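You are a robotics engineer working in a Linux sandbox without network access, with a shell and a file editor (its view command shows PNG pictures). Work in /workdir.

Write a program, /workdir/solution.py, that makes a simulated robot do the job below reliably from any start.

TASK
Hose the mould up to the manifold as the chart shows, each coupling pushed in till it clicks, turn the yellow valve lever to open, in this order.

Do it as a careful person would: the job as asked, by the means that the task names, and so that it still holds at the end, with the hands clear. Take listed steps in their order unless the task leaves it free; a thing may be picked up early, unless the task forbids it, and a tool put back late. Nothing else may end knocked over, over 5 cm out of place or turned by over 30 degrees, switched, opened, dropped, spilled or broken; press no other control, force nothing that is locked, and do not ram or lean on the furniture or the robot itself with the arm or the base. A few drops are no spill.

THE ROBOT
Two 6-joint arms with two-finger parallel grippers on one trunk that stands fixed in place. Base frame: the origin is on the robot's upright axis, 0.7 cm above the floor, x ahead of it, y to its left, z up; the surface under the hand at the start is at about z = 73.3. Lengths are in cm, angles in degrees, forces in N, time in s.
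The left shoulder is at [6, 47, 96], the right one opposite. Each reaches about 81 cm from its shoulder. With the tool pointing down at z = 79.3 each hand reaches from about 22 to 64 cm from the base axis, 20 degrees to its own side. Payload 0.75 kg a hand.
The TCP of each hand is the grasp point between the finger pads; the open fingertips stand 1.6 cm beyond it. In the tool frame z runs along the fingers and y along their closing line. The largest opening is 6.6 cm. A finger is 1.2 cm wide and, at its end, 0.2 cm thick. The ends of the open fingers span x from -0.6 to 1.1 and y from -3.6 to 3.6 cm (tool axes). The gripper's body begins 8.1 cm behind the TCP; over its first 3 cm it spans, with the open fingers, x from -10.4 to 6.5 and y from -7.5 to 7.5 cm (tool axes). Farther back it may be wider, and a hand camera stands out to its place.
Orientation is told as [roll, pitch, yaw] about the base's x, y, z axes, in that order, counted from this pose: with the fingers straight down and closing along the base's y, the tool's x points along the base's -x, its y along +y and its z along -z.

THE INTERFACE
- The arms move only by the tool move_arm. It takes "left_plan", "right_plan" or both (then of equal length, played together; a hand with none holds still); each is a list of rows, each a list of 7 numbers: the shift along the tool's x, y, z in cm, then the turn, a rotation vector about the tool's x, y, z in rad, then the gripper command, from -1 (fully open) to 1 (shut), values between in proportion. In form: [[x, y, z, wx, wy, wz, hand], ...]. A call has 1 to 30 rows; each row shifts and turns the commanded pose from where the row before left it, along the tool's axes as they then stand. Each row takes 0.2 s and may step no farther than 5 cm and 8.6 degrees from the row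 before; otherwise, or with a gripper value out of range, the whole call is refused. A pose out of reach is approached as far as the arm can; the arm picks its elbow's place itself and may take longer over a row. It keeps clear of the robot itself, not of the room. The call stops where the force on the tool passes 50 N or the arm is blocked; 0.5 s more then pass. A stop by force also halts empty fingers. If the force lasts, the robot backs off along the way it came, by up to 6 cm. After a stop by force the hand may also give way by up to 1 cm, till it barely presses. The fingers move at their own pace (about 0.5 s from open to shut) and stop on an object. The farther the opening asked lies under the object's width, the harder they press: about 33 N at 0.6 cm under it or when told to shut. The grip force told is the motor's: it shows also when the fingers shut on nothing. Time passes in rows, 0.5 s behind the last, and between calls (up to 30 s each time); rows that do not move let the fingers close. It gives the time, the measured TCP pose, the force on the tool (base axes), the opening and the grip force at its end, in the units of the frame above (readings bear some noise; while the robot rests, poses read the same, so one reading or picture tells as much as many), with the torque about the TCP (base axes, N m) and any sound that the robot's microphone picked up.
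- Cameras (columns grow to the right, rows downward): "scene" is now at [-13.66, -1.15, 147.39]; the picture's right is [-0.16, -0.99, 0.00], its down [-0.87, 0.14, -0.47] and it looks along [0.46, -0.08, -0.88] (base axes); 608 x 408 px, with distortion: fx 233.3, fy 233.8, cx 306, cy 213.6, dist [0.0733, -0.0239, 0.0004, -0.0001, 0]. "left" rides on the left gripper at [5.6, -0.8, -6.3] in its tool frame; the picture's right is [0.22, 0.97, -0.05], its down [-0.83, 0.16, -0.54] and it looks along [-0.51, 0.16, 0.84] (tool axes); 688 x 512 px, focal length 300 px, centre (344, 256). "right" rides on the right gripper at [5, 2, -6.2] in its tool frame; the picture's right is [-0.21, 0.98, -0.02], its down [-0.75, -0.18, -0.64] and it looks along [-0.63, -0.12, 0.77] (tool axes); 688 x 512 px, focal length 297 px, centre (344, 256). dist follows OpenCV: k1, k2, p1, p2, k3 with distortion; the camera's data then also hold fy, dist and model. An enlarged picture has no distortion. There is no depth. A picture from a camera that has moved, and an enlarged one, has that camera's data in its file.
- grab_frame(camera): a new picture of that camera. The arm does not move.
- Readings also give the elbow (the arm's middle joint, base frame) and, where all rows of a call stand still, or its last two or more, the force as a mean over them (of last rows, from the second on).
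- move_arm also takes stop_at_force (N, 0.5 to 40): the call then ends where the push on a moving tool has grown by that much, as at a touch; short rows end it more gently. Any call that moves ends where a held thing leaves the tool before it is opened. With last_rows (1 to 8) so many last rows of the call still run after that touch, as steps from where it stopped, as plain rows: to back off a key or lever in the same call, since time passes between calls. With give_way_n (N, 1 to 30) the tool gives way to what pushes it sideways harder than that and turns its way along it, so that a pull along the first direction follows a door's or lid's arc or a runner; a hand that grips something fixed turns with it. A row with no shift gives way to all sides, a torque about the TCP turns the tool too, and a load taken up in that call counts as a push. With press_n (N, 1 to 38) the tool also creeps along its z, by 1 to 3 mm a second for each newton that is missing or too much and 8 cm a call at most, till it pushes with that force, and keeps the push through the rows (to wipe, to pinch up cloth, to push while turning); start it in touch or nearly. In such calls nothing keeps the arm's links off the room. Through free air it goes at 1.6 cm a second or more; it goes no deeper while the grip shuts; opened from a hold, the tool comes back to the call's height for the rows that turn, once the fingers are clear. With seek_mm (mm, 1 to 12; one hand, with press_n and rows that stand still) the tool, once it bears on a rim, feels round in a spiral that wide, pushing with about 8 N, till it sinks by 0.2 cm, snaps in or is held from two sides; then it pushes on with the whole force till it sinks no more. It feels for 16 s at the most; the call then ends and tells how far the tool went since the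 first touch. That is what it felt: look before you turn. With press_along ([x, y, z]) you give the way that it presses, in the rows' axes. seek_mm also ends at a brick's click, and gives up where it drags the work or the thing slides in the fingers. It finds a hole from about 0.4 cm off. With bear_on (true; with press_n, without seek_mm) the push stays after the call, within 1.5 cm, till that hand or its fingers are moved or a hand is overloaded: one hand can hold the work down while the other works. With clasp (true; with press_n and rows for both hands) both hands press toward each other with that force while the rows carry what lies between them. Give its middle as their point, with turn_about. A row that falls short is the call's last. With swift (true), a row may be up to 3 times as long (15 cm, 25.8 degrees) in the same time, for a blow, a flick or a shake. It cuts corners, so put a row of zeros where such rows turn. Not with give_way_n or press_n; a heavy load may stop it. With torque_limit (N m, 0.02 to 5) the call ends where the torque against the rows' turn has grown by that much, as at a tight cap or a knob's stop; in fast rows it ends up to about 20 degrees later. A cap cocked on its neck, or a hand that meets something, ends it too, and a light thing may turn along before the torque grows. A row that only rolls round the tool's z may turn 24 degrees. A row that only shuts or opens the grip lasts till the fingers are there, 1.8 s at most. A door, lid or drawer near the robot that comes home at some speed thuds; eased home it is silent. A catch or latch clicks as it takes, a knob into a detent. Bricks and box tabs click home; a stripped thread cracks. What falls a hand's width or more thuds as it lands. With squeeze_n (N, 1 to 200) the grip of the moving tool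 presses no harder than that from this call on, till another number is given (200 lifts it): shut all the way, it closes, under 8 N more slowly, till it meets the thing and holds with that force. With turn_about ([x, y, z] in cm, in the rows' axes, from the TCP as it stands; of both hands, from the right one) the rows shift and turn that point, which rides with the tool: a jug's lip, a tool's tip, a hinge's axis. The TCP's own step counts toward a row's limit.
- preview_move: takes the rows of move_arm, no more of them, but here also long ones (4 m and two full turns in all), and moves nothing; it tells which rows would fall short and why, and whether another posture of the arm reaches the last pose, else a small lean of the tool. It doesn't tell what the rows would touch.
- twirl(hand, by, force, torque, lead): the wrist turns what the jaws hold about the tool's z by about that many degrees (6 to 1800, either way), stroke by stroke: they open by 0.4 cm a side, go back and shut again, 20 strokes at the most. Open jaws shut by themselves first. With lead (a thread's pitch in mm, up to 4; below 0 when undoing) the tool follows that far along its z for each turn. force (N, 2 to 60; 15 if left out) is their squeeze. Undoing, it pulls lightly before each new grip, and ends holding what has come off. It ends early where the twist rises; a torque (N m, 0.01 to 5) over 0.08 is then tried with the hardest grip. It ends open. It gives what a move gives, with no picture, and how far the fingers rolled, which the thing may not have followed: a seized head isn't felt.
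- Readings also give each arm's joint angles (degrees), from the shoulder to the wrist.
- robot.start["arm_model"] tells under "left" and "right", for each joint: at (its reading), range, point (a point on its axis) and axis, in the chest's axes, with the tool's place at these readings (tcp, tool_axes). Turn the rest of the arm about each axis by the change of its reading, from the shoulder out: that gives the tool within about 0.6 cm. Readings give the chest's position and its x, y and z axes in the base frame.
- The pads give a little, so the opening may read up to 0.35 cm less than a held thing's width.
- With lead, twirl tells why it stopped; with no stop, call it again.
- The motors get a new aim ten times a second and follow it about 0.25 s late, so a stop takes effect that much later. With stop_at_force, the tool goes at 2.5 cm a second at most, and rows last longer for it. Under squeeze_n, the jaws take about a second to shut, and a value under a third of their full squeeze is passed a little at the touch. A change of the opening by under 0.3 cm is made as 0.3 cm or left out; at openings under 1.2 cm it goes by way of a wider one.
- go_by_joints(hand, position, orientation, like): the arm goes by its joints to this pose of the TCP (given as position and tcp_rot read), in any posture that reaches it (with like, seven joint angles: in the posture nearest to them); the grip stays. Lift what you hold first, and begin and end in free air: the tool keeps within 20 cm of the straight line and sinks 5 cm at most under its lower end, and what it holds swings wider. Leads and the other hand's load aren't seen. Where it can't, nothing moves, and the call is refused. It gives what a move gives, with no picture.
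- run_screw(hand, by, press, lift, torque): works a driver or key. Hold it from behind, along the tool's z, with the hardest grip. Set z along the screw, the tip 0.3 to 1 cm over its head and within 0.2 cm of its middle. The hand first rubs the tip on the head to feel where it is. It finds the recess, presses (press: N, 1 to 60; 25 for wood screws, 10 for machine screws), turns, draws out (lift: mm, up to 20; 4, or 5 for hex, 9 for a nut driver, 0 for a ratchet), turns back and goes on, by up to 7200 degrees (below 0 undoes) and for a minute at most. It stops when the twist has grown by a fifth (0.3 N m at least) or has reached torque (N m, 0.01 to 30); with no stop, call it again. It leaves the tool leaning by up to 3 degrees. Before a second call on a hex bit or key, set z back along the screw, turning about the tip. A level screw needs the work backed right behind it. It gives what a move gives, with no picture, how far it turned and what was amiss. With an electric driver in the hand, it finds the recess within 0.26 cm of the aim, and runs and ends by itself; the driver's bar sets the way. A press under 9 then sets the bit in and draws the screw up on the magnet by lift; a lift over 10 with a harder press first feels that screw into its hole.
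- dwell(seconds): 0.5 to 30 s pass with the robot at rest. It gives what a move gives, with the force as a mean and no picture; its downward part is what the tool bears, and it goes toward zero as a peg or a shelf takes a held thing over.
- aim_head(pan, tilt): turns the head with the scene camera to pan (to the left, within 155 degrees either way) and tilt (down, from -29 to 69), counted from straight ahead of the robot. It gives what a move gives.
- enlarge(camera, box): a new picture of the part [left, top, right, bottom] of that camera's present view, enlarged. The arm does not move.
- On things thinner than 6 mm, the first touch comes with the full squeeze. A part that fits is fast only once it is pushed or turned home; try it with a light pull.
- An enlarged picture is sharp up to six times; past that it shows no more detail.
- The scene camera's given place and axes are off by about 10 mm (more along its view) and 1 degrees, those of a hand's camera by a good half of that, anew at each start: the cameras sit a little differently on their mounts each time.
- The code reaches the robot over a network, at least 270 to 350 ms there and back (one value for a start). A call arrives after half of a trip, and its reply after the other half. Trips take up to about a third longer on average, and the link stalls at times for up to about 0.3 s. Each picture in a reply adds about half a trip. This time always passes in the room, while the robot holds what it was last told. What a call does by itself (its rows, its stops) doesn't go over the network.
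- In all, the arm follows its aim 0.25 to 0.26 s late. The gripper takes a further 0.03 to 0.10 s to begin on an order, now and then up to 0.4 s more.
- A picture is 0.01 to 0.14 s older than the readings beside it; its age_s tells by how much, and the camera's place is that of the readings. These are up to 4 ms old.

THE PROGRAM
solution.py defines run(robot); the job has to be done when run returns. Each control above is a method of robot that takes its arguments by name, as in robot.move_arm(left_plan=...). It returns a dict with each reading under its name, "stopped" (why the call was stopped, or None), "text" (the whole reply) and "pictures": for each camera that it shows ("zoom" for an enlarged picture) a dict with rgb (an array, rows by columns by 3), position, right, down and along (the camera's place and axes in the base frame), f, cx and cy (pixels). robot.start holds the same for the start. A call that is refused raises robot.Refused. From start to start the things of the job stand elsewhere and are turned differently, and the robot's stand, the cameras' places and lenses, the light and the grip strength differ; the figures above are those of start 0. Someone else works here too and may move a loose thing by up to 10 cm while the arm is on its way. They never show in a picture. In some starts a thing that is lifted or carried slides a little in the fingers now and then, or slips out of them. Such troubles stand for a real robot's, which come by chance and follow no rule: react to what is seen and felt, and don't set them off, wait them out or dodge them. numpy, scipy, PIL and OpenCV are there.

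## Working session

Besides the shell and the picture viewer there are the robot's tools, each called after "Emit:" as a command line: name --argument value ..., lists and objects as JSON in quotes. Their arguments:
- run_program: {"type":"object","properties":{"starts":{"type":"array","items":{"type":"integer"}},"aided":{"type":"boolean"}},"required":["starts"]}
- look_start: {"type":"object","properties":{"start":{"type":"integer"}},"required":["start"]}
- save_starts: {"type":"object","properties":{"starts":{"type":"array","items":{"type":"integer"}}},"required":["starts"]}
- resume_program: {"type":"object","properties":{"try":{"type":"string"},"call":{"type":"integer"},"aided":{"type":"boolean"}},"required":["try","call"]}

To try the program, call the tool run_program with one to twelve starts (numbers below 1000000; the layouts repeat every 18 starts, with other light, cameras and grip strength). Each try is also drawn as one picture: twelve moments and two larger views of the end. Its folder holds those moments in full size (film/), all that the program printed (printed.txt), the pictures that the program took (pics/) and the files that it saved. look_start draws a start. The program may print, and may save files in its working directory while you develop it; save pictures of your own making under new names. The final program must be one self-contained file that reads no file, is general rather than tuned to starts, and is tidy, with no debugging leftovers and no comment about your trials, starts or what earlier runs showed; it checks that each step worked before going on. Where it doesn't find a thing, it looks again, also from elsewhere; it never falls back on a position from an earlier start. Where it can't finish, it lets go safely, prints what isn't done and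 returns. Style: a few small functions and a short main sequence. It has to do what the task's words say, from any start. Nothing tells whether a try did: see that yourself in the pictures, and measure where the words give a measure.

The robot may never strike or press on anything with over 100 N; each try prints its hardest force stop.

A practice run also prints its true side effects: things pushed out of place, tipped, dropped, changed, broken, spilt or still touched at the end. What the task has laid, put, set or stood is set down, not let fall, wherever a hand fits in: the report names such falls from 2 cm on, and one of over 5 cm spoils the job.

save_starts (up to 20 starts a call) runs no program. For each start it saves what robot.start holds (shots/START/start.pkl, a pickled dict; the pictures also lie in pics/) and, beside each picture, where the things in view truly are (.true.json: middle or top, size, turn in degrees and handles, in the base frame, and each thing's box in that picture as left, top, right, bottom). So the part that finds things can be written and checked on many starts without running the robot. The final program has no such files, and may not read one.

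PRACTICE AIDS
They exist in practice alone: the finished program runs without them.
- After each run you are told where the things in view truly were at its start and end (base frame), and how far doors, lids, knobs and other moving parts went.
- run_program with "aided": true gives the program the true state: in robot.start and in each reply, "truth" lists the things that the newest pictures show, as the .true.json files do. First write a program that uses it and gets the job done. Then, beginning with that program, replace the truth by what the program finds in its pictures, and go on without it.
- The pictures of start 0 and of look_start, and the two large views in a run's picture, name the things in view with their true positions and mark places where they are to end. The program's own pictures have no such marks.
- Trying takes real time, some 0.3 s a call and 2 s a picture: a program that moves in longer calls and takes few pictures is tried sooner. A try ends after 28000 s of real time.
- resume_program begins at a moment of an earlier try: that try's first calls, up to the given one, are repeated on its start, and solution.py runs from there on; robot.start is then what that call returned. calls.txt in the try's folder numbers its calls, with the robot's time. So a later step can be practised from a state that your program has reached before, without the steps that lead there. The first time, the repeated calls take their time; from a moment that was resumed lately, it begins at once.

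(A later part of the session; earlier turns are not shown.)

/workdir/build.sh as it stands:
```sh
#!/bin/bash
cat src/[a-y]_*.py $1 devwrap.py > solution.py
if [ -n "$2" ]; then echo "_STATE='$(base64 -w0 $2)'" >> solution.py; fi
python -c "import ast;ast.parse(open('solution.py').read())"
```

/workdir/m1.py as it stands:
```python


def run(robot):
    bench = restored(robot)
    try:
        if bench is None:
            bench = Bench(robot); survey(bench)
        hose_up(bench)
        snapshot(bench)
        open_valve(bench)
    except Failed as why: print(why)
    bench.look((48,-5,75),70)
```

```bash
cd /workdir && cat src/h_work* src/z_main*
```

```text
# ---------------------------------------------------------------- finding the couplings

def head_views(bench):
    middle = np.mean([place(bench.port(name), (-10, 0, -PORT_HEIGHT)) for name in PORTS], axis=0)
    for point, width in (middle, 66), ((45, -32, middle[2]), 62), ((45, 28, middle[2]), 62), (middle, 40):
        yield bench.look(point, width)


def hand_views(bench):
    for x, y in product((32, 44), (-10, 10, -30, 30)):
        arm = bench.arms[y < 0]
        arm.jaws = OPEN
        with suppress(Stopped):
            arm.move(frame((x, y, bench.top() + 22), pitch=20), rest=2)
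        view = arm.look()
        arm.go_home()
        yield view


def loose_ends(bench, colour, views):
    """The couplings of that hose that are not plugged in."""
    ports = [name for name in bench.chart[colour] if name in bench.plugged]
    known = [place(bench.port(name), (-COLLAR, 0, 0)) for name in ports]
    ends = []
    for view in views:
        for end in find_couplings(view, colour, bench.top() + SLEEVE_RADIUS, 1):
            ray = unit(end[:3, 3] - view.pose[:3, 3])
            if all(norm(np.cross(ray, point - end[:3, 3])) > 1.7 for point in known):
                known.append(end[:3, 3])
                ends.append(end)
        if len(known) >= 2:
            break
    note('ends', colour, *ends, *truths(colour))  #DEV
    return ends[:2 - len(ports)]


def inspect(bench):
    """See where the blocks stand and what is in their ports. Gives the unlatched couplings."""
    unlatched = {}
    for block, pose in bench.blocks.items():
        view = bench.look(place(pose, (-1, 0, 0)), 30)
        seen, hits = fit(view, pose, SHAPES[block].outline, 0.6, (0.5, 0.5, 0.2, 0.1, 0.1, 1))
        note('block', block, inv(pose) @ seen, hits.mean())  #DEV
        if hits.mean() < 0.17:
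            moved = find_block_anywhere(bench, bench.look(pose[:3, 3], 70), block)
            bench.blocks[block] = pose if moved is None else raised(moved, (pose - moved)[2, 3])
            continue
        for name in (name for name in PORTS if PORTS[name][0] == block):
            port = seen @ inv(pose) @ bench.port(name)
            view.hide(place(port, (0.5, 0, 0) + grid((0.8, 0.8), (0.7, 0.7), (0.6, 0.6))))
            guesses = [port @ frame((-COLLAR - out, 0, 0)) for out in (0, 0.6)]
            score, end = fit_coupling(view, bench.colour(name), guesses, 0.3,
                                      (1, 0.2, 0.03, 0.1, 1, 3))
            note('in', name, score, inv(port) @ end @ frame((TIP, 0, 0)))  #DEV
            if score < 0.34 or (inv(port) @ end)[0, 3] < -COLLAR - 0.6:
                if name in bench.plugged: note('LOST', name)  #DEV
                bench.plugged.discard(name)
            if score >= 0.38 and name not in bench.plugged:
                unlatched[name] = bench.port(name) @ inv(port) @ end
    return unlatched


def trace_hoses(bench):
    """Points along each hose, which sinks from the ports that hold it toward the bench."""
    def hanging(pixels, free):
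        height = np.interp(free, [2, 18], [PORT_HEIGHT, 2.5 * len(anchors) - 2])
        return view.on_level(pixels, bench.top() + height[:, None])

    view = bench.look((40, bench.blocks["manifold"][1, 3] - 13, bench.top()), 100)
    for name, boxes in SOLIDS.items():
        for low, high in boxes:
            corners = list(product(*zip(np.subtract(low, 0.7), np.add(high, 0.7))))
            view.hide(place(bench.blocks[name], corners))
    wide = int(2.5 * view.scale(BENCH_MIDDLE))
    for colour in bench.chart:
        mask = (look_map(view, colour, 0.8) > 0.55) & (view.hidden == 0)
        mask &= ~ndimage.binary_opening(mask, np.ones((wide, wide)))
        pixels, anchors = np.argwhere(mask)[:, ::-1], bench.anchors(colour)
        points = view.on_level(pixels, bench.top() + 0.5)
        for _ in range(2 * len(anchors)):
            points = hanging(pixels, distance(points, anchors))
        points = middle_line(points, [*anchors, (30, 0, bench.top())][0])
        if len(anchors) == 1:
            along = 0.43 * np.arange(len(points)) - 3
            points = hanging(view.project(points), np.maximum(along, distance(points, anchors)))
        note('hose', colour, len(points))  #DEV
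        bench.hoses[colour] = points


def find_end_below(arm, colour, end):
    view = arm.look()
    found = (pose for lift in (0, 1.8, 3.6)
             for pose in find_couplings(view, colour, end[2, 3] + lift, 4)
             if norm(pose[:3, 3] - end[:3, 3]) < 5 and pose[:3, 0] @ end[:3, 0] > 0.7)
    around = (end @ frame(shift) for shift in sorted(grid((0.7, 0.7), (0.6, 0.6), (0, 1)), key=norm))
    return refit(view, colour, chain(around, found), 0.5)


def refit(view, colour, guesses, reach, slack=(1.5, 1.5, 1.5, 0.1, 10, 10)):
    score, pose = fit_coupling(view, colour, guesses, reach, slack)
    note('refit', score)  #DEV
    if score < 0.3:
        raise Failed(f"the {colour} coupling is not where it was seen")
    return pose


# ---------------------------------------------------------------- picking up and laying down

def withdraw(bench, arm):
    """Let go, draw the fingers off and take the hand away; open wider where they stick."""
    joints = arm.angles()
    for width in (4, 5, OPEN, OPEN):
        joints[1] -= SLACK[1]
        with suppress(Stopped):
            if arm.jaws < width:
                arm.grip(width)
        with suppress(Stopped):
            clear = arm.pose_at(joints) @ frame((0, 0, 3))
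            arm.move(arm.pose_at(joints), clear, step=0.8, rest=0)
            arm.move(raised(clear, max(0, bench.top() + 22 - clear[2, 3])), step=2, rest=0)
            return arm.go_home()
    raise Failed(f"the {arm.side} hand is caught")


def clear_hands(bench):
    for arm in bench.arms:
        if arm.aim is not arm.home:
            withdraw(bench, arm)


def hover(bench, arm, pose, width):
    arm.jaws, arm.lead = width, np.zeros(6)
    arm.move(raised(pose, max(0, bench.top() + 20 - pose[2, 3])), pose, rest=2)


def pick(bench, arm, colour, end, grip):
    """Take a coupling by its sleeve, looking again at each stage of the way down."""
    def above(height, along=0):
        lift = max(0, bench.top() + SLEEVE_RADIUS - 0.2 - end[2, 3])
        level = raised(pointing(end[:3, 3], end[:3, 0]), lift)
        return level @ frame((along, 0, 0)) @ inv(grip) @ frame((0, 0, height))

    hover(bench, arm, above(9, -1.5), 5)
    end = find_end_below(arm, colour, end)
    for height in (5.5, 2.8):
        note('pick', end)  #DEV
        arm.ease(above(height), learn=1)
        end = refit(arm.look(), colour, [end], 0.7)
    arm.grip(STRADDLE)
    for attempt in range(5):
        miss = arm.ease(above(0), learn=0.5)
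        note('down', end, miss, arm['wrist_force'])  #DEV
        if np.all(abs(miss[:3]) < np.add((0.4, 0.5, 0.4), 0.07 * attempt)):
            arm.grip(0)
            break
        arm.ease(above(1.5))
        if miss[2] > 1:
            break
    note('opening', arm['opening'])  #DEV
    if not 1.4 < arm["opening"] < 1.9:
        raise Failed(f"the {colour} coupling was not gripped")


def carry(bench, arm, colour, goal):
    arm.move(*route(bench, arm, colour, goal), goal, step=2, rest=2)
    if arm["opening"] < 1.4:
        raise Failed("the coupling slipped out of the fingers")


def lay_down(bench, arm, colour, spot, grip):
    goal = raised(spot, max(0, bench.top() + SLEEVE_RADIUS - spot[2, 3])) @ inv(grip)
    carry(bench, arm, colour, raised(goal, 4))
    arm.lead = np.zeros(6)
    arm.ease(raised(goal, 2), learn=1)
    arm.ease(raised(goal, 0.7))
    note('laid', inv(goal) @ arm.pose(), arm['wrist_force'])  #DEV


# ---------------------------------------------------------------- plugging in

def sight(bench, arm, name, grip, reach):
    """Measure the held coupling and its port in one picture. Gives the grip."""
    block = PORTS[name][0]
    held = arm.pose() @ frame(grip[:3, 3] * (1, 0, 1), pitch=np.degrees(-np.arcsin(grip[2, 0])))
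    view = arm.look(place(held, (1.5, 0, 0)), 12)
    guesses = (held @ frame((x, 0, z), pitch=pitch)
               for pitch, z, x in product((0, -12, 12), (0, -0.4, 0.4), (0, -0.6, 0.6)))
    held = refit(view, bench.colour(name), guesses, reach, (1.5, 0.1, 1.5, 0.1, 10, 1))
    pose, hits = fit(view, bench.blocks[block], SHAPES[block].outline, reach,
                     (reach, reach, reach, 0.3, 0.3, 0.3))
    note('sight', inv(arm.pose()) @ held, pose, hits.sum())  #DEV
    if hits.sum() >= 20:
        bench.blocks[block] = pose
    elif reach > 0.5 and hits.sum() < 10:
        raise Failed(f"port {name} is not where it was seen")
    return inv(arm.pose()) @ held


def tip_in(bench, arm, name, grip):
    """The place of the held coupling's tip in its port's frame."""
    return place(inv(bench.port(name)) @ arm.pose() @ grip, (TIP, 0, 0))


def run_up(bench, arm, name, roll, grip, depth, learn=0.0):
    """Run the tip to that depth, from so far back that all joints slide on the way."""
    start, mouth, goal = (at_port(bench, name, roll, grip, x)
                          for x in (-lane(bench, name)[0], 0, depth))
    slack = SLACK * np.sign(arm.joints(mouth) - arm.joints(start))
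    arm.move(arm.pose_at(arm.joints(start @ twist(arm.lead)) - slack), step=1.2, rest=0)
    arm.ease(start, goal, learn=learn)
    note('run', depth, inv(bench.port(name)) @ arm.pose() @ grip @ frame((TIP, 0, 0)), arm['wrist_force'])  #DEV


def run_in(bench, arm, name, roll, grip):
    """Run the tip into the bore and nudge it on. Tells whether it went in.

    The arm is stiff only outward from its shoulder: across that, a deep run slides off.
    """
    port = bench.port(name)
    outward = unit((port[:3, 3] - arm.shoulder) * FLAT) @ port[:3, 0]
    arm.sounds.clear()
    run_up(bench, arm, name, roll, grip, np.clip(1.8 * outward ** 2, 0.2, 0.9))
    if norm(tip_in(bench, arm, name, grip)[1:]) < 0.25:
        arm.press(arm.pose(), port[:3, 3], 5 * port[:3, 0])
    depth, *aside = tip_in(bench, arm, name, grip)
    note('nudge', depth, *aside)  #DEV
    return depth > 0.33 + 0.4 * norm(aside)


def enter(bench, arm, name, grip):
    """Rehearse the run-up till it is true, then run the tip into the bore. Gives the grip."""
    roll = best_roll(bench, arm, grip, name)[1]
    carry(bench, arm, bench.colour(name),
          at_port(bench, name, roll, grip, -lane(bench, name)[0], 0.5 * arm.mount[1, 3]))
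    grip = sight(bench, arm, name, grip, 0.6)
    arm.lead = np.zeros(6)
    for attempt in range(14):
        if comfort(bench, arm, at_port(bench, name, roll, grip, 0)) < -0.2:
            raise Failed("the coupling has slid in the fingers")
        run_up(bench, arm, name, roll, grip, -0.6 if attempt else -1, max(1 / (1 + attempt), 0.4))
        grip = sight(bench, arm, name, grip, 0.25)
        if attempt and norm(tip_in(bench, arm, name, grip)[1:]) < 0.22:
            if run_in(bench, arm, name, roll, grip):
                return grip
    raise Failed(f"the coupling does not go into port {name}")


def push_home(bench, arm, name, grip):
    """Push along the bore, ever harder and then with a wiggle, till it clicks; ease off."""
    port = bench.port(name)
    start, entered = inv(port) @ arm.pose(), tip_in(bench, arm, name, grip)[0]
    for force, wiggle in zip(range(8, 73, 4), [0] * 6 + [1.5, -1.5] * 6):
        advance = frame((tip_in(bench, arm, name, grip)[0] - entered, 0, 0), wiggle)
        with suppress(Stopped):
            arm.press(port @ advance @ start, port[:3, 3], force * port[:3, 0])
        note('push', force, inv(port) @ arm.pose() @ grip @ frame((TIP, 0, 0)), arm['wrist_force'])  #DEV
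        astray = norm(tip_in(bench, arm, name, grip) - (1.1, 0, 0)) > 1
        if "snap" in arm.sounds or astray or arm.reply["stopped"] or norm(arm["wrist_force"]) > 45:
            break
    with suppress(Stopped):
        arm.move(arm.pose(), step=1)
    if "snap" not in arm.sounds:
        raise Failed(f"the coupling did not click in port {name}")
    bench.plugged.add(name)


def plug(bench, name, end):
    """Bring a loose end to its port; lay it back where that fails."""
    _, arm, grip = best_way(bench, plugging_ways(bench, name), end)
    pick(bench, arm, bench.colour(name), end, grip)
    try:
        grip = enter(bench, arm, name, grip)
        push_home(bench, arm, name, grip)
    except Failed:
        back = max(0, tip_in(bench, arm, name, grip)[0] + 1.4)
        with suppress(Stopped):
            arm.move(arm.pose() @ grip @ frame((-back, 0, 0)) @ inv(grip), step=0.6)
        if arm["opening"] > 0.5 and tip_in(bench, arm, name, grip)[0] < 0:
            lay_down(bench, arm, bench.colour(name), end, grip)
        raise


def push_again(bench, name, end):
    """Take a new grip on a coupling that sticks in its port unlatched."""
    _, arm, grip = max(plugging_ways(bench, name), key=itemgetter(0))
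    grip = grip @ frame(roll=-best_roll(bench, arm, grip, name)[1])
    pick(bench, arm, bench.colour(name), end, grip)
    arm.sounds.clear()
    push_home(bench, arm, name, grip)


def shift(bench, name, end):
    """Move the end that is meant for that port to a better spot on the bench."""
    (_, arm, grip), spot = free_spot(bench, name, end)
    note('SHIFT', bench.colour(name), name, arm.side, grip, end, spot)  #DEV
    pick(bench, arm, bench.colour(name), end, grip)
    lay_down(bench, arm, bench.colour(name), spot, grip)


def tug(bench, name, end):
    """Draw an end that the fingers can't get at into the open, by its hose."""
    (_, arm, grip), hold, goal = best_tug(bench, bench.colour(name), end[:3, 3])
    note('SHIFT', bench.colour(name), 'TUG', arm.side, grip, end, hold, goal)  #DEV
    hover(bench, arm, hold @ inv(grip) @ frame((0, 0, 9)), 4)
    arm.ease(hold @ inv(grip) @ frame((0, 0, 4)), learn=1)
    arm.ease(hold @ inv(grip))
    arm.grip(0)
    note('opening', arm['opening'])  #DEV
    for pose in raised(hold, 1.5), raised(goal, 1.2):
        arm.ease(pose @ inv(grip))


def next_step(bench, name, past):
    """The step that brings an end on toward that port after these past ones, and that end."""
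    def drawbacks(end):
        return (best_way(bench, carrying_ways(bench), end).comfort < 0.05,
                room_at(bench, colour, end[:3, 3], above=1.5) < 1.3,
                best_way(bench, ways, end).comfort < 0.05,
                norm(end[:3, 3] - place(bench.port(name), (-12, 0, 0))))

    colour, ways = bench.colour(name), plugging_ways(bench, name)
    trace_hoses(bench)
    ends = (loose_ends(bench, colour, head_views(bench))
            or loose_ends(bench, colour, hand_views(bench) if len(past) % 4 == 2 else []))
    if not ends:
        return tug, frame(bench.hoses[colour][-1])
    end = sorted(ends, key=drawbacks)[past.count(Failed) // 3 % len(ends)]
    unreachable, covered, too_far, _ = drawbacks(end)
    way = best_way(bench, ways, end)  #DEV
    note('PLAN', colour, name, way.arm and way.arm.side, way.comfort, way.grip, drawbacks(end))  #DEV
    if unreachable or (covered and past[-3:] != [tug] * 3) or past[-2:] == [Failed] * 2:
        return tug, end
    return shift if too_far else plug, end


def hose_up(bench, patience=8):
    """Look, take a step toward the first empty port, and so on; come back to a stubborn one."""
    past = {name: [] for name in plugging_order(bench)}
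    while True:
        snapshot(bench)  #DEV
        unlatched = inspect(bench)
        waiting = [name for name in past if name not in bench.plugged]
        name = min(waiting, key=lambda name: len(past[name]) // patience, default=None)
        if name is None or len(past[name]) == 2 * patience:
            break
        step, end = push_again, unlatched.get(name)
        try:
            if end is None:
                step, end = next_step(bench, name, past[name])
            step(bench, name, end)
        except Failed as why:
            print(f"Port {name}: {why}.")
            note('FAILED', str(why)[:60])  #DEV
            step = tug if step is tug else Failed
        past[name].append(step)
        clear_hands(bench)
    if len(bench.plugged) < len(PORTS):
        raise Failed("the valve has to stay shut while a port is empty")


# ---------------------------------------------------------------- the valve

PIVOT = frame((2.7, -3.2, 4.7))  # of the lever, on the manifold; open, the lever points along x
FINGERTIP = np.array([0, 0, -1.4])


def lever_angle(bench):
    """How far the lever is from open."""
    pivot = bench.blocks["manifold"] @ PIVOT
    view = bench.look(pivot[:3, 3], 30)
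    spots = [(point, "brass", 1 / 9) for point in (5, 0, 0) + grid((1.5, 1.5), (0.5, 0.5), (0, 1))]
    maps = {"brass": look_map(view, "brass", 0.3 * view.scale(pivot[:3, 3]))}
    score, lever = search(view, spots, maps, pivot[None, :3, 3], heading(pivot) + np.arange(-9, 99))
    note('lever', score, heading(inv(pivot) @ lever))  #DEV
    if score < 0.6:
        raise Failed("the lever was not found")
    return heading(inv(pivot) @ lever)


def push_lever(bench, arm, angle, firm):
    """Lead the shut fingers round behind the lever to its stop, pushing harder where they lag."""
    def behind(angle):
        tip = place(pivot @ frame(yaw=angle), (6.3, 0, -0.9))
        return frame(tip, 0, -42, heading(pointing(tip, tip - arm.shoulder))) @ frame(-FINGERTIP)

    pivot = bench.blocks["manifold"] @ PIVOT
    arm.jaws, arm.lead, force = 0, np.zeros(6), 0
    angle += 18
    arm.move(raised(behind(angle + 25), 10), raised(behind(angle + 25), 1.5), rest=0)
    arm.ease(raised(behind(angle + 10), 1), learn=1)
    arm.ease(behind(angle), learn=0.5)
    for _ in range(60):
        stride = np.clip(angle / 2 - 3, 2, 5)
        goal, onward = behind(angle - stride), -(pivot @ frame(yaw=angle))[:3, 1]
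        arm.press(goal, place(goal, FINGERTIP), force * onward, step=0.2)
        tip = place(inv(pivot) @ arm.pose(), FINGERTIP)
        gain = angle - heading(pointing(tip, tip))
        note('turn', angle - gain, force, norm(tip[:2]), tip[2], arm['wrist_force'])  #DEV
        angle, force = angle - gain, max(force + 0.7 * stride - gain, 0)
        at_stop = angle < 3 or norm(arm["wrist_force"]) > (firm if angle < 10 else 47)
        if at_stop or force > 50 or norm(tip) > 8.5:
            break
    arm.ease(behind(angle + 15))


def open_valve(bench):
    arm = bench.arms[0]
    for attempt in range(8):
        angle = lever_angle(bench)
        if angle < (1.5 if attempt < 2 else 3.5):
            return
        with suppress(Stopped):
            push_lever(bench, arm, angle, 38 if angle > 10 else 43)
        with suppress(Stopped):
            arm.move(arm.pose() @ frame((0, 0, 4)), step=1)
        withdraw(bench, arm)
    raise Failed("the lever does not turn")


# ---------------------------------------------------------------- the job

def run(robot):
    bench = Bench(robot)
    try:
        survey(bench)
        hose_up(bench)
        open_valve(bench)
    except (Failed, robot.Refused) as why:
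        with suppress(Failed, robot.Refused):
            clear_hands(bench)
        undone = [f"port {name}" for name in PORTS if name not in bench.plugged] + ["the valve"]
        print(f"Stopped: {why}. Not done: {', '.join(undone)}.")
```

```bash
cd /workdir && ./build.sh m1.py && cat devwrap.py su.py && cat t2.py && ls runs | tail -3
```

```text
import pickle as _pk
class _Spy:
    def __init__(s,r): s._r=r; s.start=r.start; s.Refused=r.Refused; s.log=[]; s.last=r.start; s.n=0; s.truth=r.start.get('truth')
    def __getattr__(s,name):
        f=getattr(s._r,name)
        def g(**k):
            r=f(**k); s.n+=1
            slim=lambda d:{a:b for a,b in d.items() if a not in('pictures','arm_model')}
            if 'time' in r: s.last=r
            if r.get('pictures'): s.truth=r.get('truth'); s.log.append((k['camera'],'pic',k,{**slim(s.last),'truth':s.truth,'n':s.n}))
            else: s.log.append((name,'call',k,{**slim(r),'n':s.n}))
            return r
        return g
_run=run
def run(robot):
    global SPY
    SPY=_Spy(robot); np.set_printoptions(precision=2,suppress=True,linewidth=200)
    try: _run(SPY)
    finally:
        _pk.dump(SPY.log,open('log.pkl','wb')); _pk.dump(_notes,open('notes.pkl','wb'))
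        open('notes.txt','w').write('\n'.join(' '.join(' '.join(str(six(x) if getattr(x,'shape',0)==(4,4) else round(x,2) if isinstance(x,float) else x).split()) for x in n) for n in _notes)+'\n')
_notes=[]
def six(T): return np.r_[T[:3,3],Rotation.from_matrix(T[:3,:3]).as_euler('xyz',degrees=True)]
def note(*a): _notes.append((SPY.n,*a))
def truths(colour): return [(t['centre'],t['yaw']+90,t.get('tilt')) for t in SPY.truth or [] if t['name']==colour+' coupling']
def snapshot(b):
    keep=lambda o:{k:v for k,v in vars(o).items() if k not in('robot','reply','arms')}
    _pk.dump((keep(b),[keep(a) for a in b.arms],{k:{**{x:y for x,y in p.items() if x!='rgb'},'shape':np.shape(p['rgb'])} for k,p in SPY.start['pictures'].items()},SPY.n),open(f'state{SPY.n}.pkl','wb')); note('SNAP')
def restored(robot):
    if '_STATE' not in globals(): return None
    import base64
    B,A,P,SPY.n=_pk.loads(base64.b64decode(_STATE)); robot.start={**robot.start,'pictures':{k:{**p,'rgb':np.zeros(p['shape'],np.uint8)} for k,p in P.items()}}
    b=Bench(robot); vars(b).update(B)
    for a,d in zip(b.arms,A): vars(a).update(d)
    return b
# su.py run... : the steps of each run; details only where something stands out
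from dev import *
np.set_printoptions(precision=1)
for k in sys.argv[1:]:
  for run in sorted(glob.glob(f'/workdir/runs/{int(k.split(".")[0]):03d}_'+('start'+k.split('.')[1] if '.' in k else '*'))):
    N=pickle.load(open(run+'/notes.pkl','rb')); S=[i for i,n in enumerate(N) if n[1]=='SNAP']; out=[]
    for a,b in zip(S,S[1:]+[len(N)]):
        G={}
        for n in N[a:b]: G.setdefault(n[1],[]).append(n[2:])
        if 'SHIFT' in G: x=G['SHIFT'][0]; s=('TUG' if x[1]=='TUG' else 'shift')+f' {x[0]} {x[2][0]}'; g=x[3]
        elif 'PLAN' in G: x=G['PLAN'][0]; s=f'{x[1][:3]} {x[2][0]}{x[3]:.1f}'; g=x[4]
        elif 'lever' in G: s='lever '+str([round(x[1]) for x in G['lever']]); g=None
        elif 'FAILED' in G or 'push' in G: s='?'; g=None
        else: continue
        s=f'@{N[a][0]} {s}'+(f' t{six(g)[4]:.0f}' if g is not None else '')
        if len(G.get('down',[]))>2: s+=f" dn{len(G['down'])} {G['down'][-1][1][:3]}"
        if 'opening' in G and not 1.6<G['opening'][0][0]<1.72: s+=f" op{G['opening'][0][0]}"
        if 'sight' in G and min(x[2] for x in G['sight'])<32: s+=f" h{min(x[2] for x in G['sight'])}"
        if len(G.get('run',[]))>5: R=[x for x in G['run'] if x[0]>0]; s+=f" runs{len(G['run'])}/{len(R)}"
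        if 'push' in G: s+=f" F{G['push'][-1][0]}"
        if 'LOST' in G: s+=' LOST'+G['LOST'][0][0]
        if 'STOP' in G: s+=' STOP'*len(G['STOP'])
        if 'FAILED' in G: s+=' FAIL '+G['FAILED'][0][0][-24:]
        out.append(' '.join(s.split()))
    print(run[14:],' | '.join(out))
from dev import *
import time
def truth(s):
    d=[]
    for f in glob.glob(f'shots/{s}/pics/*.true.json'):
        t=json.load(open(f)); d+=t if isinstance(t,list) else t.get('things',t)
    u={}
    for x in d: u[(x['name'],tuple(x['centre']))]=x
    return list(u.values())
MOULD={1:(53.4,-14.7,.6)}
for _s,(_x,_y,_a) in {4:(56.8,-22.1,13),6:(62.2,-11.6,71),7:(64.6,-20.8,38)}.items(): MOULD[_s]=(*(frame((_x,_y,0),yaw=_a)@frame((-7.5,0,0)))[:2,3],_a)
def mk(s):
    class R: start=pickle.load(open(f'shots/{s}/start.pkl','rb'))
    b=Bench(R); T=truth(s); lv=[t for t in T if 'lever' in t['name']][0]; d=np.subtract(lv['handles'][0],lv['pivot'])
    b.blocks['manifold']=frame(lv['pivot'],yaw=np.degrees(np.arctan2(d[1],d[0]))-90)@frame((-2.7,3.2,-3.8)); z=b.blocks['manifold'][2,3]
    m=[t for t in T if 'mould' in t['name']]
    b.blocks['mould']=frame((*m[0]['centre'][:2],z),yaw=m[0]['yaw']+90)@frame((-7.5,0,0)) if m else frame((*MOULD[s][:2],z),yaw=MOULD[s][2])
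    ends={c:[frame(t['centre'],yaw=t['yaw']+90)@frame((-.4,0,0)) for t in T if t['name']==c+' coupling'] for c in('red','blue','black')}
    return b,ends
if __name__=='__main__':
  for s in range(18):
    b,E=mk(s); out=[]
    for n in PORTS:
        b.plugged=set(PORTS)-{n}
        o=[max((*best_roll(b,a,frame(GRIP,pitch=t),n),t) for t in(10,16,22,28)) for a in b.arms]
        out.append(n[0]+':'+'/'.join(f'{e:.1f},{r},{t}' if e>0 else '-' for e,r,t in o))
    b.plugged=set()
    print(s,round(heading(b.blocks['mould'])),*out,'|',*[c[:3]+':'+','.join(''.join(a.side[0] for a in b.arms if max(comfort(b,a,e@inv(frame(GRIP,pitch=t))) for t in(10,16,22,28))>0) or '-' for e in E[c]) for c in E])
050_start49
050_start50
050_start52
```

Emit:
run_program --starts '[39,45,48,53,42,44,46,47,51,54,55,56]' --aided true

```text
start 39: the program ran to its end; ended at 710 s after 402 calls; force stops 0; side effects: none; picture: runs/051_start39/film.png
truly, at the start (base frame, cm): black hose middle [28.6, 33.7, 73.7]; black coupling middle [36.5, 26.2, 74.1], turned -157.0 degrees; black coupling middle [31.8, 23.6, 74.1], turned -138.0 degrees; red hose middle [25.4, -1.5, 73.7]; red coupling middle [34.0, 7.6, 74.1], turned -98.0 degrees; red coupling middle [38.6, -4.8, 74.1], turned -54.0 degrees; blue hose middle [26.9, -23.5, 73.7]; blue coupling middle [35.9, -23.2, 74.1], turned -131.0 degrees; blue coupling middle [38.0, -28.5, 74.1], turned -87.0 degrees; yellow valve lever middle [51.6, 15.5, 83.2], turned to 0.0 degrees (shut 0.0, open 90.0); steel mould middle [57.0, -9.2, 78.5], turned -79.0 degrees
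truly, at the end (base frame, cm): black hose middle [38.4, -13.0, 76.9]; black coupling middle [47.8, -8.2, 78.8], turned -79.0 degrees; black coupling middle [48.9, -13.8, 78.7], turned -78.0 degrees; red hose middle [42.0, -1.0, 78.6]; red coupling middle [47.5, 17.8, 78.8], turned -94.0 degrees; red coupling middle [50.0, -19.2, 78.8], turned -80.0 degrees; blue hose middle [36.4, 4.2, 77.2]; blue coupling middle [46.8, 11.5, 78.8], turned -96.0 degrees; blue coupling middle [46.7, -2.7, 78.8], turned -78.0 degrees; yellow valve lever middle [55.6, 10.5, 83.2], turned to 90.0 degrees (shut 0.0, open 90.0)
truly, parts that move: yellow valve lever turns from 0 (shut) to 90 (open) degrees: 0 at the start, 0 to 90 on the way, 90 at the end
Port 2: the black coupling is not where it was seen.

start 45: the program ran to its end; ended at 607 s after 336 calls; force stops 0; side effects: none; picture: runs/051_start45/film.png
truly, at the start (base frame, cm): black hose middle [37.5, 15.8, 75.5]; black coupling middle [47.1, 19.7, 75.5], turned -95.0 degrees; black coupling middle [48.7, 12.0, 75.5], turned -88.0 degrees; red hose middle [27.1, 3.5, 75.1]; red coupling middle [43.3, 9.0, 75.5], turned -107.0 degrees; red coupling middle [30.8, -12.4, 75.5], turned -124.0 degrees; blue hose middle [34.0, -24.1, 75.1]; blue coupling middle [48.2, -21.5, 75.5], turned -113.0 degrees; blue coupling middle [35.8, -39.2, 75.5], turned -148.0 degrees; yellow valve lever middle [55.1, 0.8, 84.5], turned to 0.0 degrees (shut 0.0, open 90.0); steel mould middle [64.5, -23.1, 79.9], turned -80.0 degrees
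truly, at the end (base frame, cm): black hose middle [45.8, -26.5, 78.2]; black coupling middle [55.3, -21.9, 80.2], turned -80.0 degrees; black coupling middle [56.3, -27.5, 80.1], turned -79.0 degrees; red hose middle [47.2, -15.4, 80.3]; red coupling middle [50.9, 3.1, 80.2], turned -94.0 degrees; red coupling middle [57.2, -32.9, 80.2], turned -81.0 degrees; blue hose middle [42.2, -11.3, 77.9]; blue coupling middle [54.4, -16.4, 80.2], turned 100.0 degrees; blue coupling middle [50.3, -3.2, 80.1], turned -95.0 degrees; yellow valve lever middle [59.0, -4.1, 84.5], turned to 90.0 degrees (shut 0.0, open 90.0)
truly, parts that move: yellow valve lever turns from 0 (shut) to 90 (open) degrees: 0 at the start, 0 to 90 on the way, 90 at the end

start 48: the program ran to its end; ended at 1055 s after 523 calls; force stops 0; side effects: none; picture: runs/051_start48/film.png
truly, at the start (base frame, cm): black hose middle [41.9, 17.8, 75.4]; black coupling middle [50.3, 20.0, 75.8], turned -108.0 degrees; black coupling middle [53.4, 17.6, 75.8], turned -71.0 degrees; red hose middle [27.3, -9.8, 75.4]; red coupling middle [39.1, 3.0, 75.8], turned -81.0 degrees; red coupling middle [37.6, -22.5, 75.8], turned -97.0 degrees; blue hose middle [31.5, -22.9, 75.7]; blue coupling middle [41.5, -15.9, 75.8], turned -89.0 degrees; blue coupling middle [42.7, -26.4, 75.8], turned -72.0 degrees; yellow valve lever middle [54.0, 3.2, 84.8], turned to 0.0 degrees (shut 0.0, open 90.0); steel mould middle [56.9, -23.5, 80.2], turned -115.0 degrees
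truly, at the end (base frame, cm): black hose middle [39.6, -15.8, 78.3]; black coupling middle [50.1, -17.3, 80.4], turned -116.0 degrees; black coupling middle [47.8, -22.4, 80.5], turned -114.0 degrees; red hose middle [39.4, -8.6, 78.1]; red coupling middle [50.0, 5.6, 80.5], turned -96.0 degrees; red coupling middle [45.4, -27.4, 80.5], turned -116.0 degrees; blue hose middle [46.7, -4.1, 77.4]; blue coupling middle [52.3, -12.2, 80.5], turned -114.0 degrees; blue coupling middle [49.2, -0.7, 80.5], turned -96.0 degrees; yellow valve lever middle [57.9, -1.7, 84.8], turned to 90.0 degrees (shut 0.0, open 90.0)
truly, parts that move: yellow valve lever turns from 0 (shut) to 90 (open) degrees: 0 at the start, 0 to 90 on the way, 90 at the end
Port 1: the left arm was stopped.
Port 1: the blue coupling was not gripped.
Port 1: the blue coupling was not gripped.

start 53: the program ran to its end; ended at 846 s after 472 calls; force stops 0; side effects: none; picture: runs/051_start53/film.png
truly, at the start (base frame, cm): black hose middle [24.8, 20.9, 75.0]; black coupling middle [36.5, 21.1, 75.3], turned -107.0 degrees; black coupling middle [33.1, 17.5, 75.3], turned -79.0 degrees; red hose middle [34.1, -14.1, 74.9]; red coupling middle [39.3, 2.7, 75.3], turned -53.0 degrees; red coupling middle [47.8, -19.2, 75.3], turned -53.0 degrees; blue hose middle [33.1, -40.1, 75.0]; blue coupling middle [41.1, -32.3, 75.3], turned -76.0 degrees; blue coupling middle [44.4, -38.5, 75.3], turned -52.0 degrees; yellow valve lever middle [50.5, 8.9, 84.4], turned to 0.0 degrees (shut 0.0, open 90.0); steel mould middle [61.3, -13.2, 79.7], turned -118.0 degrees
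truly, at the end (base frame, cm): black hose middle [44.6, -4.4, 77.4]; black coupling middle [54.7, -6.5, 80.0], turned -119.0 degrees; black coupling middle [52.1, -11.5, 80.0], turned -117.0 degrees; red hose middle [37.7, -1.2, 77.7]; red coupling middle [46.3, 11.2, 80.0], turned -95.0 degrees; red coupling middle [49.5, -16.5, 80.0], turned -117.0 degrees; blue hose middle [42.0, 0.6, 78.0]; blue coupling middle [45.7, 4.9, 80.0], turned -96.0 degrees; blue coupling middle [57.2, -1.6, 80.0], turned -115.0 degrees; yellow valve lever middle [54.5, 4.0, 84.4], turned to 90.0 degrees (shut 0.0, open 90.0)
truly, parts that move: yellow valve lever turns from 0 (shut) to 90 (open) degrees: 0 at the start, 0 to 90 on the way, 90 at the end
Port 2: the black coupling was not gripped.
Port 1: the coupling did not click in port 1.
Port 1: the coupling did not click in port 1.
Port 1: the coupling did not click in port 1.

start 42: the program ran to its end; ended at 474 s after 260 calls; force stops 0; side effects: none; picture: runs/051_start42/film.png
truly, at the start (base frame, cm): black hose middle [30.0, 19.3, 74.6]; black coupling middle [39.2, 20.2, 74.9], turned -118.0 degrees; black coupling middle [40.9, 14.4, 74.9], turned -94.0 degrees; red hose middle [27.2, -6.5, 74.5]; red coupling middle [38.3, 6.2, 74.9], turned -80.0 degrees; red coupling middle [38.6, -18.6, 74.9], turned -96.0 degrees; blue hose middle [24.7, -28.7, 74.5]; blue coupling middle [36.2, -24.7, 74.9], turned -115.0 degrees; blue coupling middle [32.3, -41.3, 74.9], turned -126.0 degrees; yellow valve lever middle [51.8, 10.0, 84.0], turned to 0.0 degrees (shut 0.0, open 90.0); steel mould middle [62.2, -11.6, 79.3], turned -19.0 degrees
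truly, at the end (base frame, cm): black hose middle [56.2, -29.7, 78.1]; black coupling middle [56.7, -19.0, 79.6], turned -19.0 degrees; black coupling middle [62.0, -20.9, 79.6], turned -18.0 degrees; red hose middle [38.7, -2.5, 76.3]; red coupling middle [48.3, -20.7, 74.9], turned 52.0 degrees; red coupling middle [47.5, 12.0, 79.6], turned 90.0 degrees; blue hose middle [42.2, -9.1, 78.4]; blue coupling middle [47.3, 5.5, 79.6], turned -87.0 degrees; blue coupling middle [51.4, -17.2, 79.6], turned -19.0 degrees; yellow valve lever middle [51.8, 10.0, 84.0], turned to 0.0 degrees (shut 0.0, open 90.0)
truly, parts that move: yellow valve lever turns from 0 (shut) to 90 (open) degrees: 0 at the start, 0 to 0 on the way, 0 at the end
The red hose does not reach from port RETURN to port 4.
the valve has to stay shut while a port is empty

start 44: the program ran to its end; ended at 1975 s after 1152 calls; force stops 1, the hardest at 50 N; side effects: none; picture: runs/051_start44/film.png
truly, at the start (base frame, cm): black hose middle [31.4, 29.0, 73.9]; black coupling middle [41.8, 36.4, 74.2], turned -74.0 degrees; black coupling middle [41.4, 22.6, 74.2], turned -96.0 degrees; red hose middle [28.5, -4.4, 73.8]; red coupling middle [35.8, 9.4, 74.2], turned -74.0 degrees; red coupling middle [42.0, -9.1, 74.2], turned -55.0 degrees; blue hose middle [36.2, -35.0, 73.8]; blue coupling middle [42.6, -24.7, 74.2], turned -74.0 degrees; blue coupling middle [50.1, -39.3, 74.2], turned -82.0 degrees; yellow valve lever middle [52.5, 13.2, 83.3], turned to 0.0 degrees (shut 0.0, open 90.0)
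truly, at the end (base frame, cm): black hose middle [45.2, 5.7, 75.9]; black coupling middle [56.6, -3.9, 78.9], turned -141.0 degrees; black coupling middle [39.2, -3.3, 74.2], turned -174.0 degrees; red hose middle [37.8, 4.6, 76.1]; red coupling middle [48.0, 14.6, 78.9], turned -84.0 degrees; red coupling middle [47.8, -10.7, 78.9], turned -142.0 degrees; blue hose middle [35.8, 0.6, 75.4]; blue coupling middle [48.6, 8.3, 78.9], turned -85.0 degrees; blue coupling middle [39.9, -15.0, 74.2], turned -146.0 degrees; yellow valve lever middle [52.5, 13.2, 83.3], turned to 0.0 degrees (shut 0.0, open 90.0)
truly, parts that move: yellow valve lever turns from 0 (shut) to 90 (open) degrees: 0 at the start, 0 to 0 on the way, 0 at the end
Port 3: the coupling did not click in port 3.
Port 3: the coupling did not click in port 3.
Port 3: the black coupling was not gripped.
Port 3: the black coupling was not gripped.
Port 3: the black coupling was not gripped.
Port 3: the black coupling was not gripped.
Port 3: the black coupling was not gripped.
Port 2: the coupling did not click in port 2.
Port 2: the coupling did not click in port 2.
Port 2: the coupling did not click in port 2.
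Port 2: the coupling did not click in port 2.
Port 2: the coupling did not click in port 2.
Port 2: the coupling did not click in port 2.
Port 2: the coupling did not click in port 2.
Port 1: no hand can get at port 1.
Port 1: no hand can get at port 1.
Port 1: no hand can get at port 1.
Port 1: no hand can get at port 1.
Port 1: no hand can get at port 1.
Port 1: no hand can get at port 1.
Port 1: no hand can get at port 1.
Port 1: no hand can get at port 1.
Port 4: the coupling did not click in port 4.
Port 3: the black coupling was not gripped.
Port 3: the black coupling was not gripped.
Port 3: the black coupling was not gripped.
Port 3: the black coupling was not gripped.
Port 3: the black coupling was not gripped.
Port 2: the black coupling was not gripped.
Port 2: the coupling did not click in port 2.
Port 2: the coupling did not click in port 2.
Port 2: the coupling did not click in port 2.
Port 2: the black coupling was not gripped.
Port 2: the coupling did not click in port 2.
Port 2: the coupling did not click in port 2.
Port 2: the coupling did not click in port 2.
Port 1: no hand can get at port 1.
Port 1: no hand can get at port 1.
Port 1: no hand can get at port 1.
Port 1: no hand can get at port 1.
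Port 1: no hand can get at port 1.
Port 1: no hand can get at port 1.
Port 1: no hand can get at port 1.
Port 1: no hand can get at port 1.
the valve has to stay shut while a port is empty

start 46: the program ran to its end; ended at 46 s after 38 calls; force stops 0; side effects: none; picture: runs/051_start46/film.png
truly, at the start (base frame, cm): black hose middle [28.1, 9.7, 74.7]; black coupling middle [36.6, 21.1, 74.8], turned -59.0 degrees; black coupling middle [38.6, 0.6, 74.8], turned -107.0 degrees; red hose middle [33.1, -2.5, 74.4]; red coupling middle [41.9, 12.1, 74.8], turned -84.0 degrees; red coupling middle [44.0, -19.5, 74.8], turned -123.0 degrees; blue hose middle [36.6, -48.9, 74.4]; blue coupling middle [38.2, -35.4, 74.8], turned -37.0 degrees; blue coupling middle [50.0, -47.4, 74.8], turned -54.0 degrees; yellow valve lever middle [51.2, 5.5, 83.9], turned to 0.0 degrees (shut 0.0, open 90.0); steel mould middle [64.2, -17.2, 79.2], turned -40.0 degrees
truly, at the end (base frame, cm): black hose middle [28.1, 9.7, 74.7]; black coupling middle [36.6, 21.1, 74.8], turned -59.0 degrees; black coupling middle [38.6, 0.6, 74.8], turned -107.0 degrees; red hose middle [33.1, -2.5, 74.4]; red coupling middle [41.9, 12.1, 74.8], turned -84.0 degrees; red coupling middle [44.0, -19.5, 74.8], turned -123.0 degrees; blue hose middle [36.6, -48.9, 74.4]; blue coupling middle [38.2, -35.4, 74.8], turned -37.0 degrees; blue coupling middle [50.0, -47.4, 74.8], turned -54.0 degrees; yellow valve lever middle [51.2, 5.5, 83.9], turned to 0.0 degrees (shut 0.0, open 90.0); red tape gun middle [37.2, 79.1, 76.8], turned 6.0 degrees
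truly, parts that move: yellow valve lever turns from 0 (shut) to 90 (open) degrees: 0 at the start, 0 to 0 on the way, 0 at the end
the mould or the manifold was not found

start 47: the program ran to its end; ended at 507 s after 279 calls; force stops 0; side effects: none; picture: runs/051_start47/film.png
truly, at the start (base frame, cm): black hose middle [30.3, 22.7, 73.9]; black coupling middle [39.9, 18.4, 74.2], turned -143.0 degrees; black coupling middle [35.8, 12.9, 74.2], turned -126.0 degrees; red hose middle [29.0, 0.2, 73.8]; red coupling middle [40.2, 3.9, 74.2], turned -131.0 degrees; red coupling middle [39.3, -9.5, 74.2], turned -85.0 degrees; blue hose middle [30.2, -22.0, 73.9]; blue coupling middle [40.5, -22.4, 74.2], turned -140.0 degrees; blue coupling middle [36.8, -34.4, 74.2], turned -130.0 degrees; yellow valve lever middle [54.2, 12.1, 83.3], turned to 0.0 degrees (shut 0.0, open 90.0); steel mould middle [59.5, -13.4, 78.6], turned -47.0 degrees
truly, at the end (base frame, cm): black hose middle [45.6, -26.6, 77.3]; black coupling middle [51.1, -17.5, 78.9], turned -47.0 degrees; black coupling middle [55.0, -21.6, 78.9], turned -46.0 degrees; red hose middle [36.9, 1.6, 75.2]; red coupling middle [49.9, 14.0, 78.9], turned -90.0 degrees; red coupling middle [40.9, -18.5, 74.2], turned -145.0 degrees; blue hose middle [39.7, -4.6, 78.2]; blue coupling middle [47.3, -13.4, 78.9], turned 132.0 degrees; blue coupling middle [50.0, 7.5, 78.9], turned 92.0 degrees; yellow valve lever middle [54.2, 12.1, 83.3], turned to 0.0 degrees (shut 0.0, open 90.0)
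truly, parts that move: yellow valve lever turns from 0 (shut) to 90 (open) degrees: 0 at the start, 0 to 0 on the way, 0 at the end
The red hose does not reach from port RETURN to port 4.
the valve has to stay shut while a port is empty

start 51: the program ran to its end; ended at 560 s after 313 calls; force stops 0; side effects: none; picture: runs/051_start51/film.png
truly, at the start (base frame, cm): black hose middle [38.3, 29.3, 73.7]; black coupling middle [45.1, 39.0, 74.1], turned -58.0 degrees; black coupling middle [49.4, 30.1, 74.1], turned -57.0 degrees; red hose middle [26.0, 6.8, 73.7]; red coupling middle [39.0, 14.1, 74.1], turned -111.0 degrees; red coupling middle [35.4, -4.7, 74.1], turned -92.0 degrees; blue hose middle [31.1, -24.7, 73.7]; blue coupling middle [35.0, -12.4, 74.1], turned -60.0 degrees; blue coupling middle [45.8, -28.0, 74.1], turned -79.0 degrees; yellow valve lever middle [52.7, 14.9, 83.2], turned to 0.0 degrees (shut 0.0, open 90.0); steel mould middle [60.9, -9.7, 78.5], turned -32.0 degrees
truly, at the end (base frame, cm): black hose middle [50.6, -25.8, 77.2]; black coupling middle [53.7, -15.6, 78.8], turned -35.0 degrees; black coupling middle [58.5, -18.7, 78.8], turned -32.0 degrees; red hose middle [36.7, 4.9, 75.3]; red coupling middle [44.0, -13.4, 74.1], turned 53.0 degrees; red coupling middle [48.4, 17.2, 78.7], turned 85.0 degrees; blue hose middle [40.8, -3.1, 77.6]; blue coupling middle [48.0, 10.7, 78.8], turned -94.0 degrees; blue coupling middle [49.0, -12.7, 78.8], turned -33.0 degrees; yellow valve lever middle [52.7, 14.9, 83.2], turned to 0.0 degrees (shut 0.0, open 90.0)
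truly, parts that move: yellow valve lever turns from 0 (shut) to 90 (open) degrees: 0 at the start, 0 to 0 on the way, 0 at the end
The red hose does not reach from port RETURN to port 4.
Port 2: the black coupling is not where it was seen.
the valve has to stay shut while a port is empty

start 54: the program ran to its end; ended at 1151 s after 581 calls; force stops 1, the hardest at 50 N; side effects: none; picture: runs/051_start54/film.png
truly, at the start (base frame, cm): black hose middle [27.0, 6.3, 73.8]; black coupling middle [27.6, 19.1, 74.2], turned -30.0 degrees; black coupling middle [40.2, 7.9, 74.2], turned -58.0 degrees; red hose middle [38.7, -11.0, 73.8]; red coupling middle [49.0, -1.0, 74.2], turned -100.0 degrees; red coupling middle [51.0, -21.8, 74.2], turned -90.0 degrees; blue hose middle [31.9, -35.3, 73.8]; blue coupling middle [41.1, -28.0, 74.2], turned -96.0 degrees; blue coupling middle [43.8, -43.8, 74.2], turned -102.0 degrees; yellow valve lever middle [54.1, 10.2, 83.3], turned to 0.0 degrees (shut 0.0, open 90.0)
truly, at the end (base frame, cm): black hose middle [46.3, -22.4, 76.9]; black coupling middle [56.0, -20.9, 78.8], turned -68.0 degrees; black coupling middle [53.8, -15.9, 78.8], turned -65.0 degrees; red hose middle [48.0, -8.9, 78.9]; red coupling middle [58.3, -26.0, 78.9], turned 112.0 degrees; red coupling middle [49.6, 11.6, 78.9], turned 98.0 degrees; blue hose middle [44.6, -7.7, 83.2]; blue coupling middle [51.5, -10.8, 78.9], turned 117.0 degrees; blue coupling middle [50.2, 5.2, 78.9], turned -82.0 degrees; yellow valve lever middle [59.0, 6.1, 83.3], turned to 90.0 degrees (shut 0.0, open 90.0)
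truly, parts that move: yellow valve lever turns from 0 (shut) to 90 (open) degrees: 0 at the start, 0 to 90 on the way, 90 at the end
Port 3: the black coupling is not where it was seen.
Port 4: the right arm was stopped.
Port 4: the right arm was stopped.
Port 4: the right arm was stopped.
Port 4: the right arm was stopped.

start 55: the program ran to its end; ended at 891 s after 473 calls; force stops 1, the hardest at 50 N; side effects: none; picture: runs/051_start55/film.png
truly, at the start (base frame, cm): black hose middle [37.2, 20.6, 73.8]; black coupling middle [48.3, 25.6, 74.1], turned -86.0 degrees; black coupling middle [46.8, 16.0, 74.1], turned -85.0 degrees; red hose middle [32.4, -0.2, 73.7]; red coupling middle [44.7, 10.3, 74.1], turned -103.0 degrees; red coupling middle [39.9, -17.9, 74.1], turned -126.0 degrees; blue hose middle [35.6, -17.0, 74.0]; blue coupling middle [43.0, -23.6, 74.1], turned 179.0 degrees; blue coupling middle [33.7, -30.8, 74.1], turned -165.0 degrees; yellow valve lever middle [55.3, 10.6, 83.2], turned to 0.0 degrees (shut 0.0, open 90.0)
truly, at the end (base frame, cm): black hose middle [41.7, -14.8, 77.0]; black coupling middle [52.0, -11.8, 78.8], turned -90.0 degrees; black coupling middle [52.0, -17.5, 78.8], turned -89.0 degrees; red hose middle [43.4, -5.5, 78.2]; red coupling middle [51.0, 12.3, 78.8], turned -87.0 degrees; red coupling middle [52.0, -23.0, 78.9], turned -91.0 degrees; blue hose middle [41.0, -0.5, 76.8]; blue coupling middle [51.2, 6.0, 78.8], turned -88.0 degrees; blue coupling middle [51.9, -6.2, 78.8], turned -89.0 degrees; yellow valve lever middle [60.0, 6.3, 83.2], turned to 90.0 degrees (shut 0.0, open 90.0)
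truly, parts that move: yellow valve lever turns from 0 (shut) to 90 (open) degrees: 0 at the start, 0 to 90 on the way, 90 at the end
Port FLOW: the coupling did not click in port FLOW.

start 56: the program ran to its end; ended at 635 s after 338 calls; force stops 0; side effects: none; picture: runs/051_start56/film.png
truly, at the start (base frame, cm): black hose middle [36.5, 12.3, 75.1]; black coupling middle [43.1, 22.6, 75.4], turned -58.0 degrees; black coupling middle [48.4, 11.4, 75.4], turned -67.0 degrees; red hose middle [25.0, -6.8, 75.0]; red coupling middle [39.3, 5.2, 75.4], turned -81.0 degrees; red coupling middle [31.5, -22.8, 75.4], turned -115.0 degrees; blue hose middle [32.5, -47.1, 75.1]; blue coupling middle [35.8, -35.0, 75.4], turned -51.0 degrees; blue coupling middle [45.2, -45.1, 75.4], turned -48.0 degrees; yellow valve lever middle [53.0, 0.2, 84.5], turned to 0.0 degrees (shut 0.0, open 90.0); steel mould middle [59.0, -26.0, 79.8], turned -99.0 degrees
truly, at the end (base frame, cm): black hose middle [40.2, -23.2, 78.1]; black coupling middle [50.7, -21.8, 80.1], turned -100.0 degrees; black coupling middle [49.9, -27.4, 80.1], turned -98.0 degrees; red hose middle [40.7, -14.7, 79.4]; red coupling middle [48.7, 2.3, 80.1], turned -93.0 degrees; red coupling middle [49.0, -32.9, 80.1], turned -99.0 degrees; blue hose middle [39.7, -10.2, 77.7]; blue coupling middle [48.4, -4.0, 80.1], turned -93.0 degrees; blue coupling middle [51.6, -16.3, 80.1], turned -99.0 degrees; yellow valve lever middle [57.2, -4.5, 84.5], turned to 90.0 degrees (shut 0.0, open 90.0); red tape gun middle [45.2, 74.7, 77.4], turned 2.0 degrees
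truly, parts that move: yellow valve lever turns from 0 (shut) to 90 (open) degrees: 0 at the start, 0 to 90 on the way, 90 at the end
```

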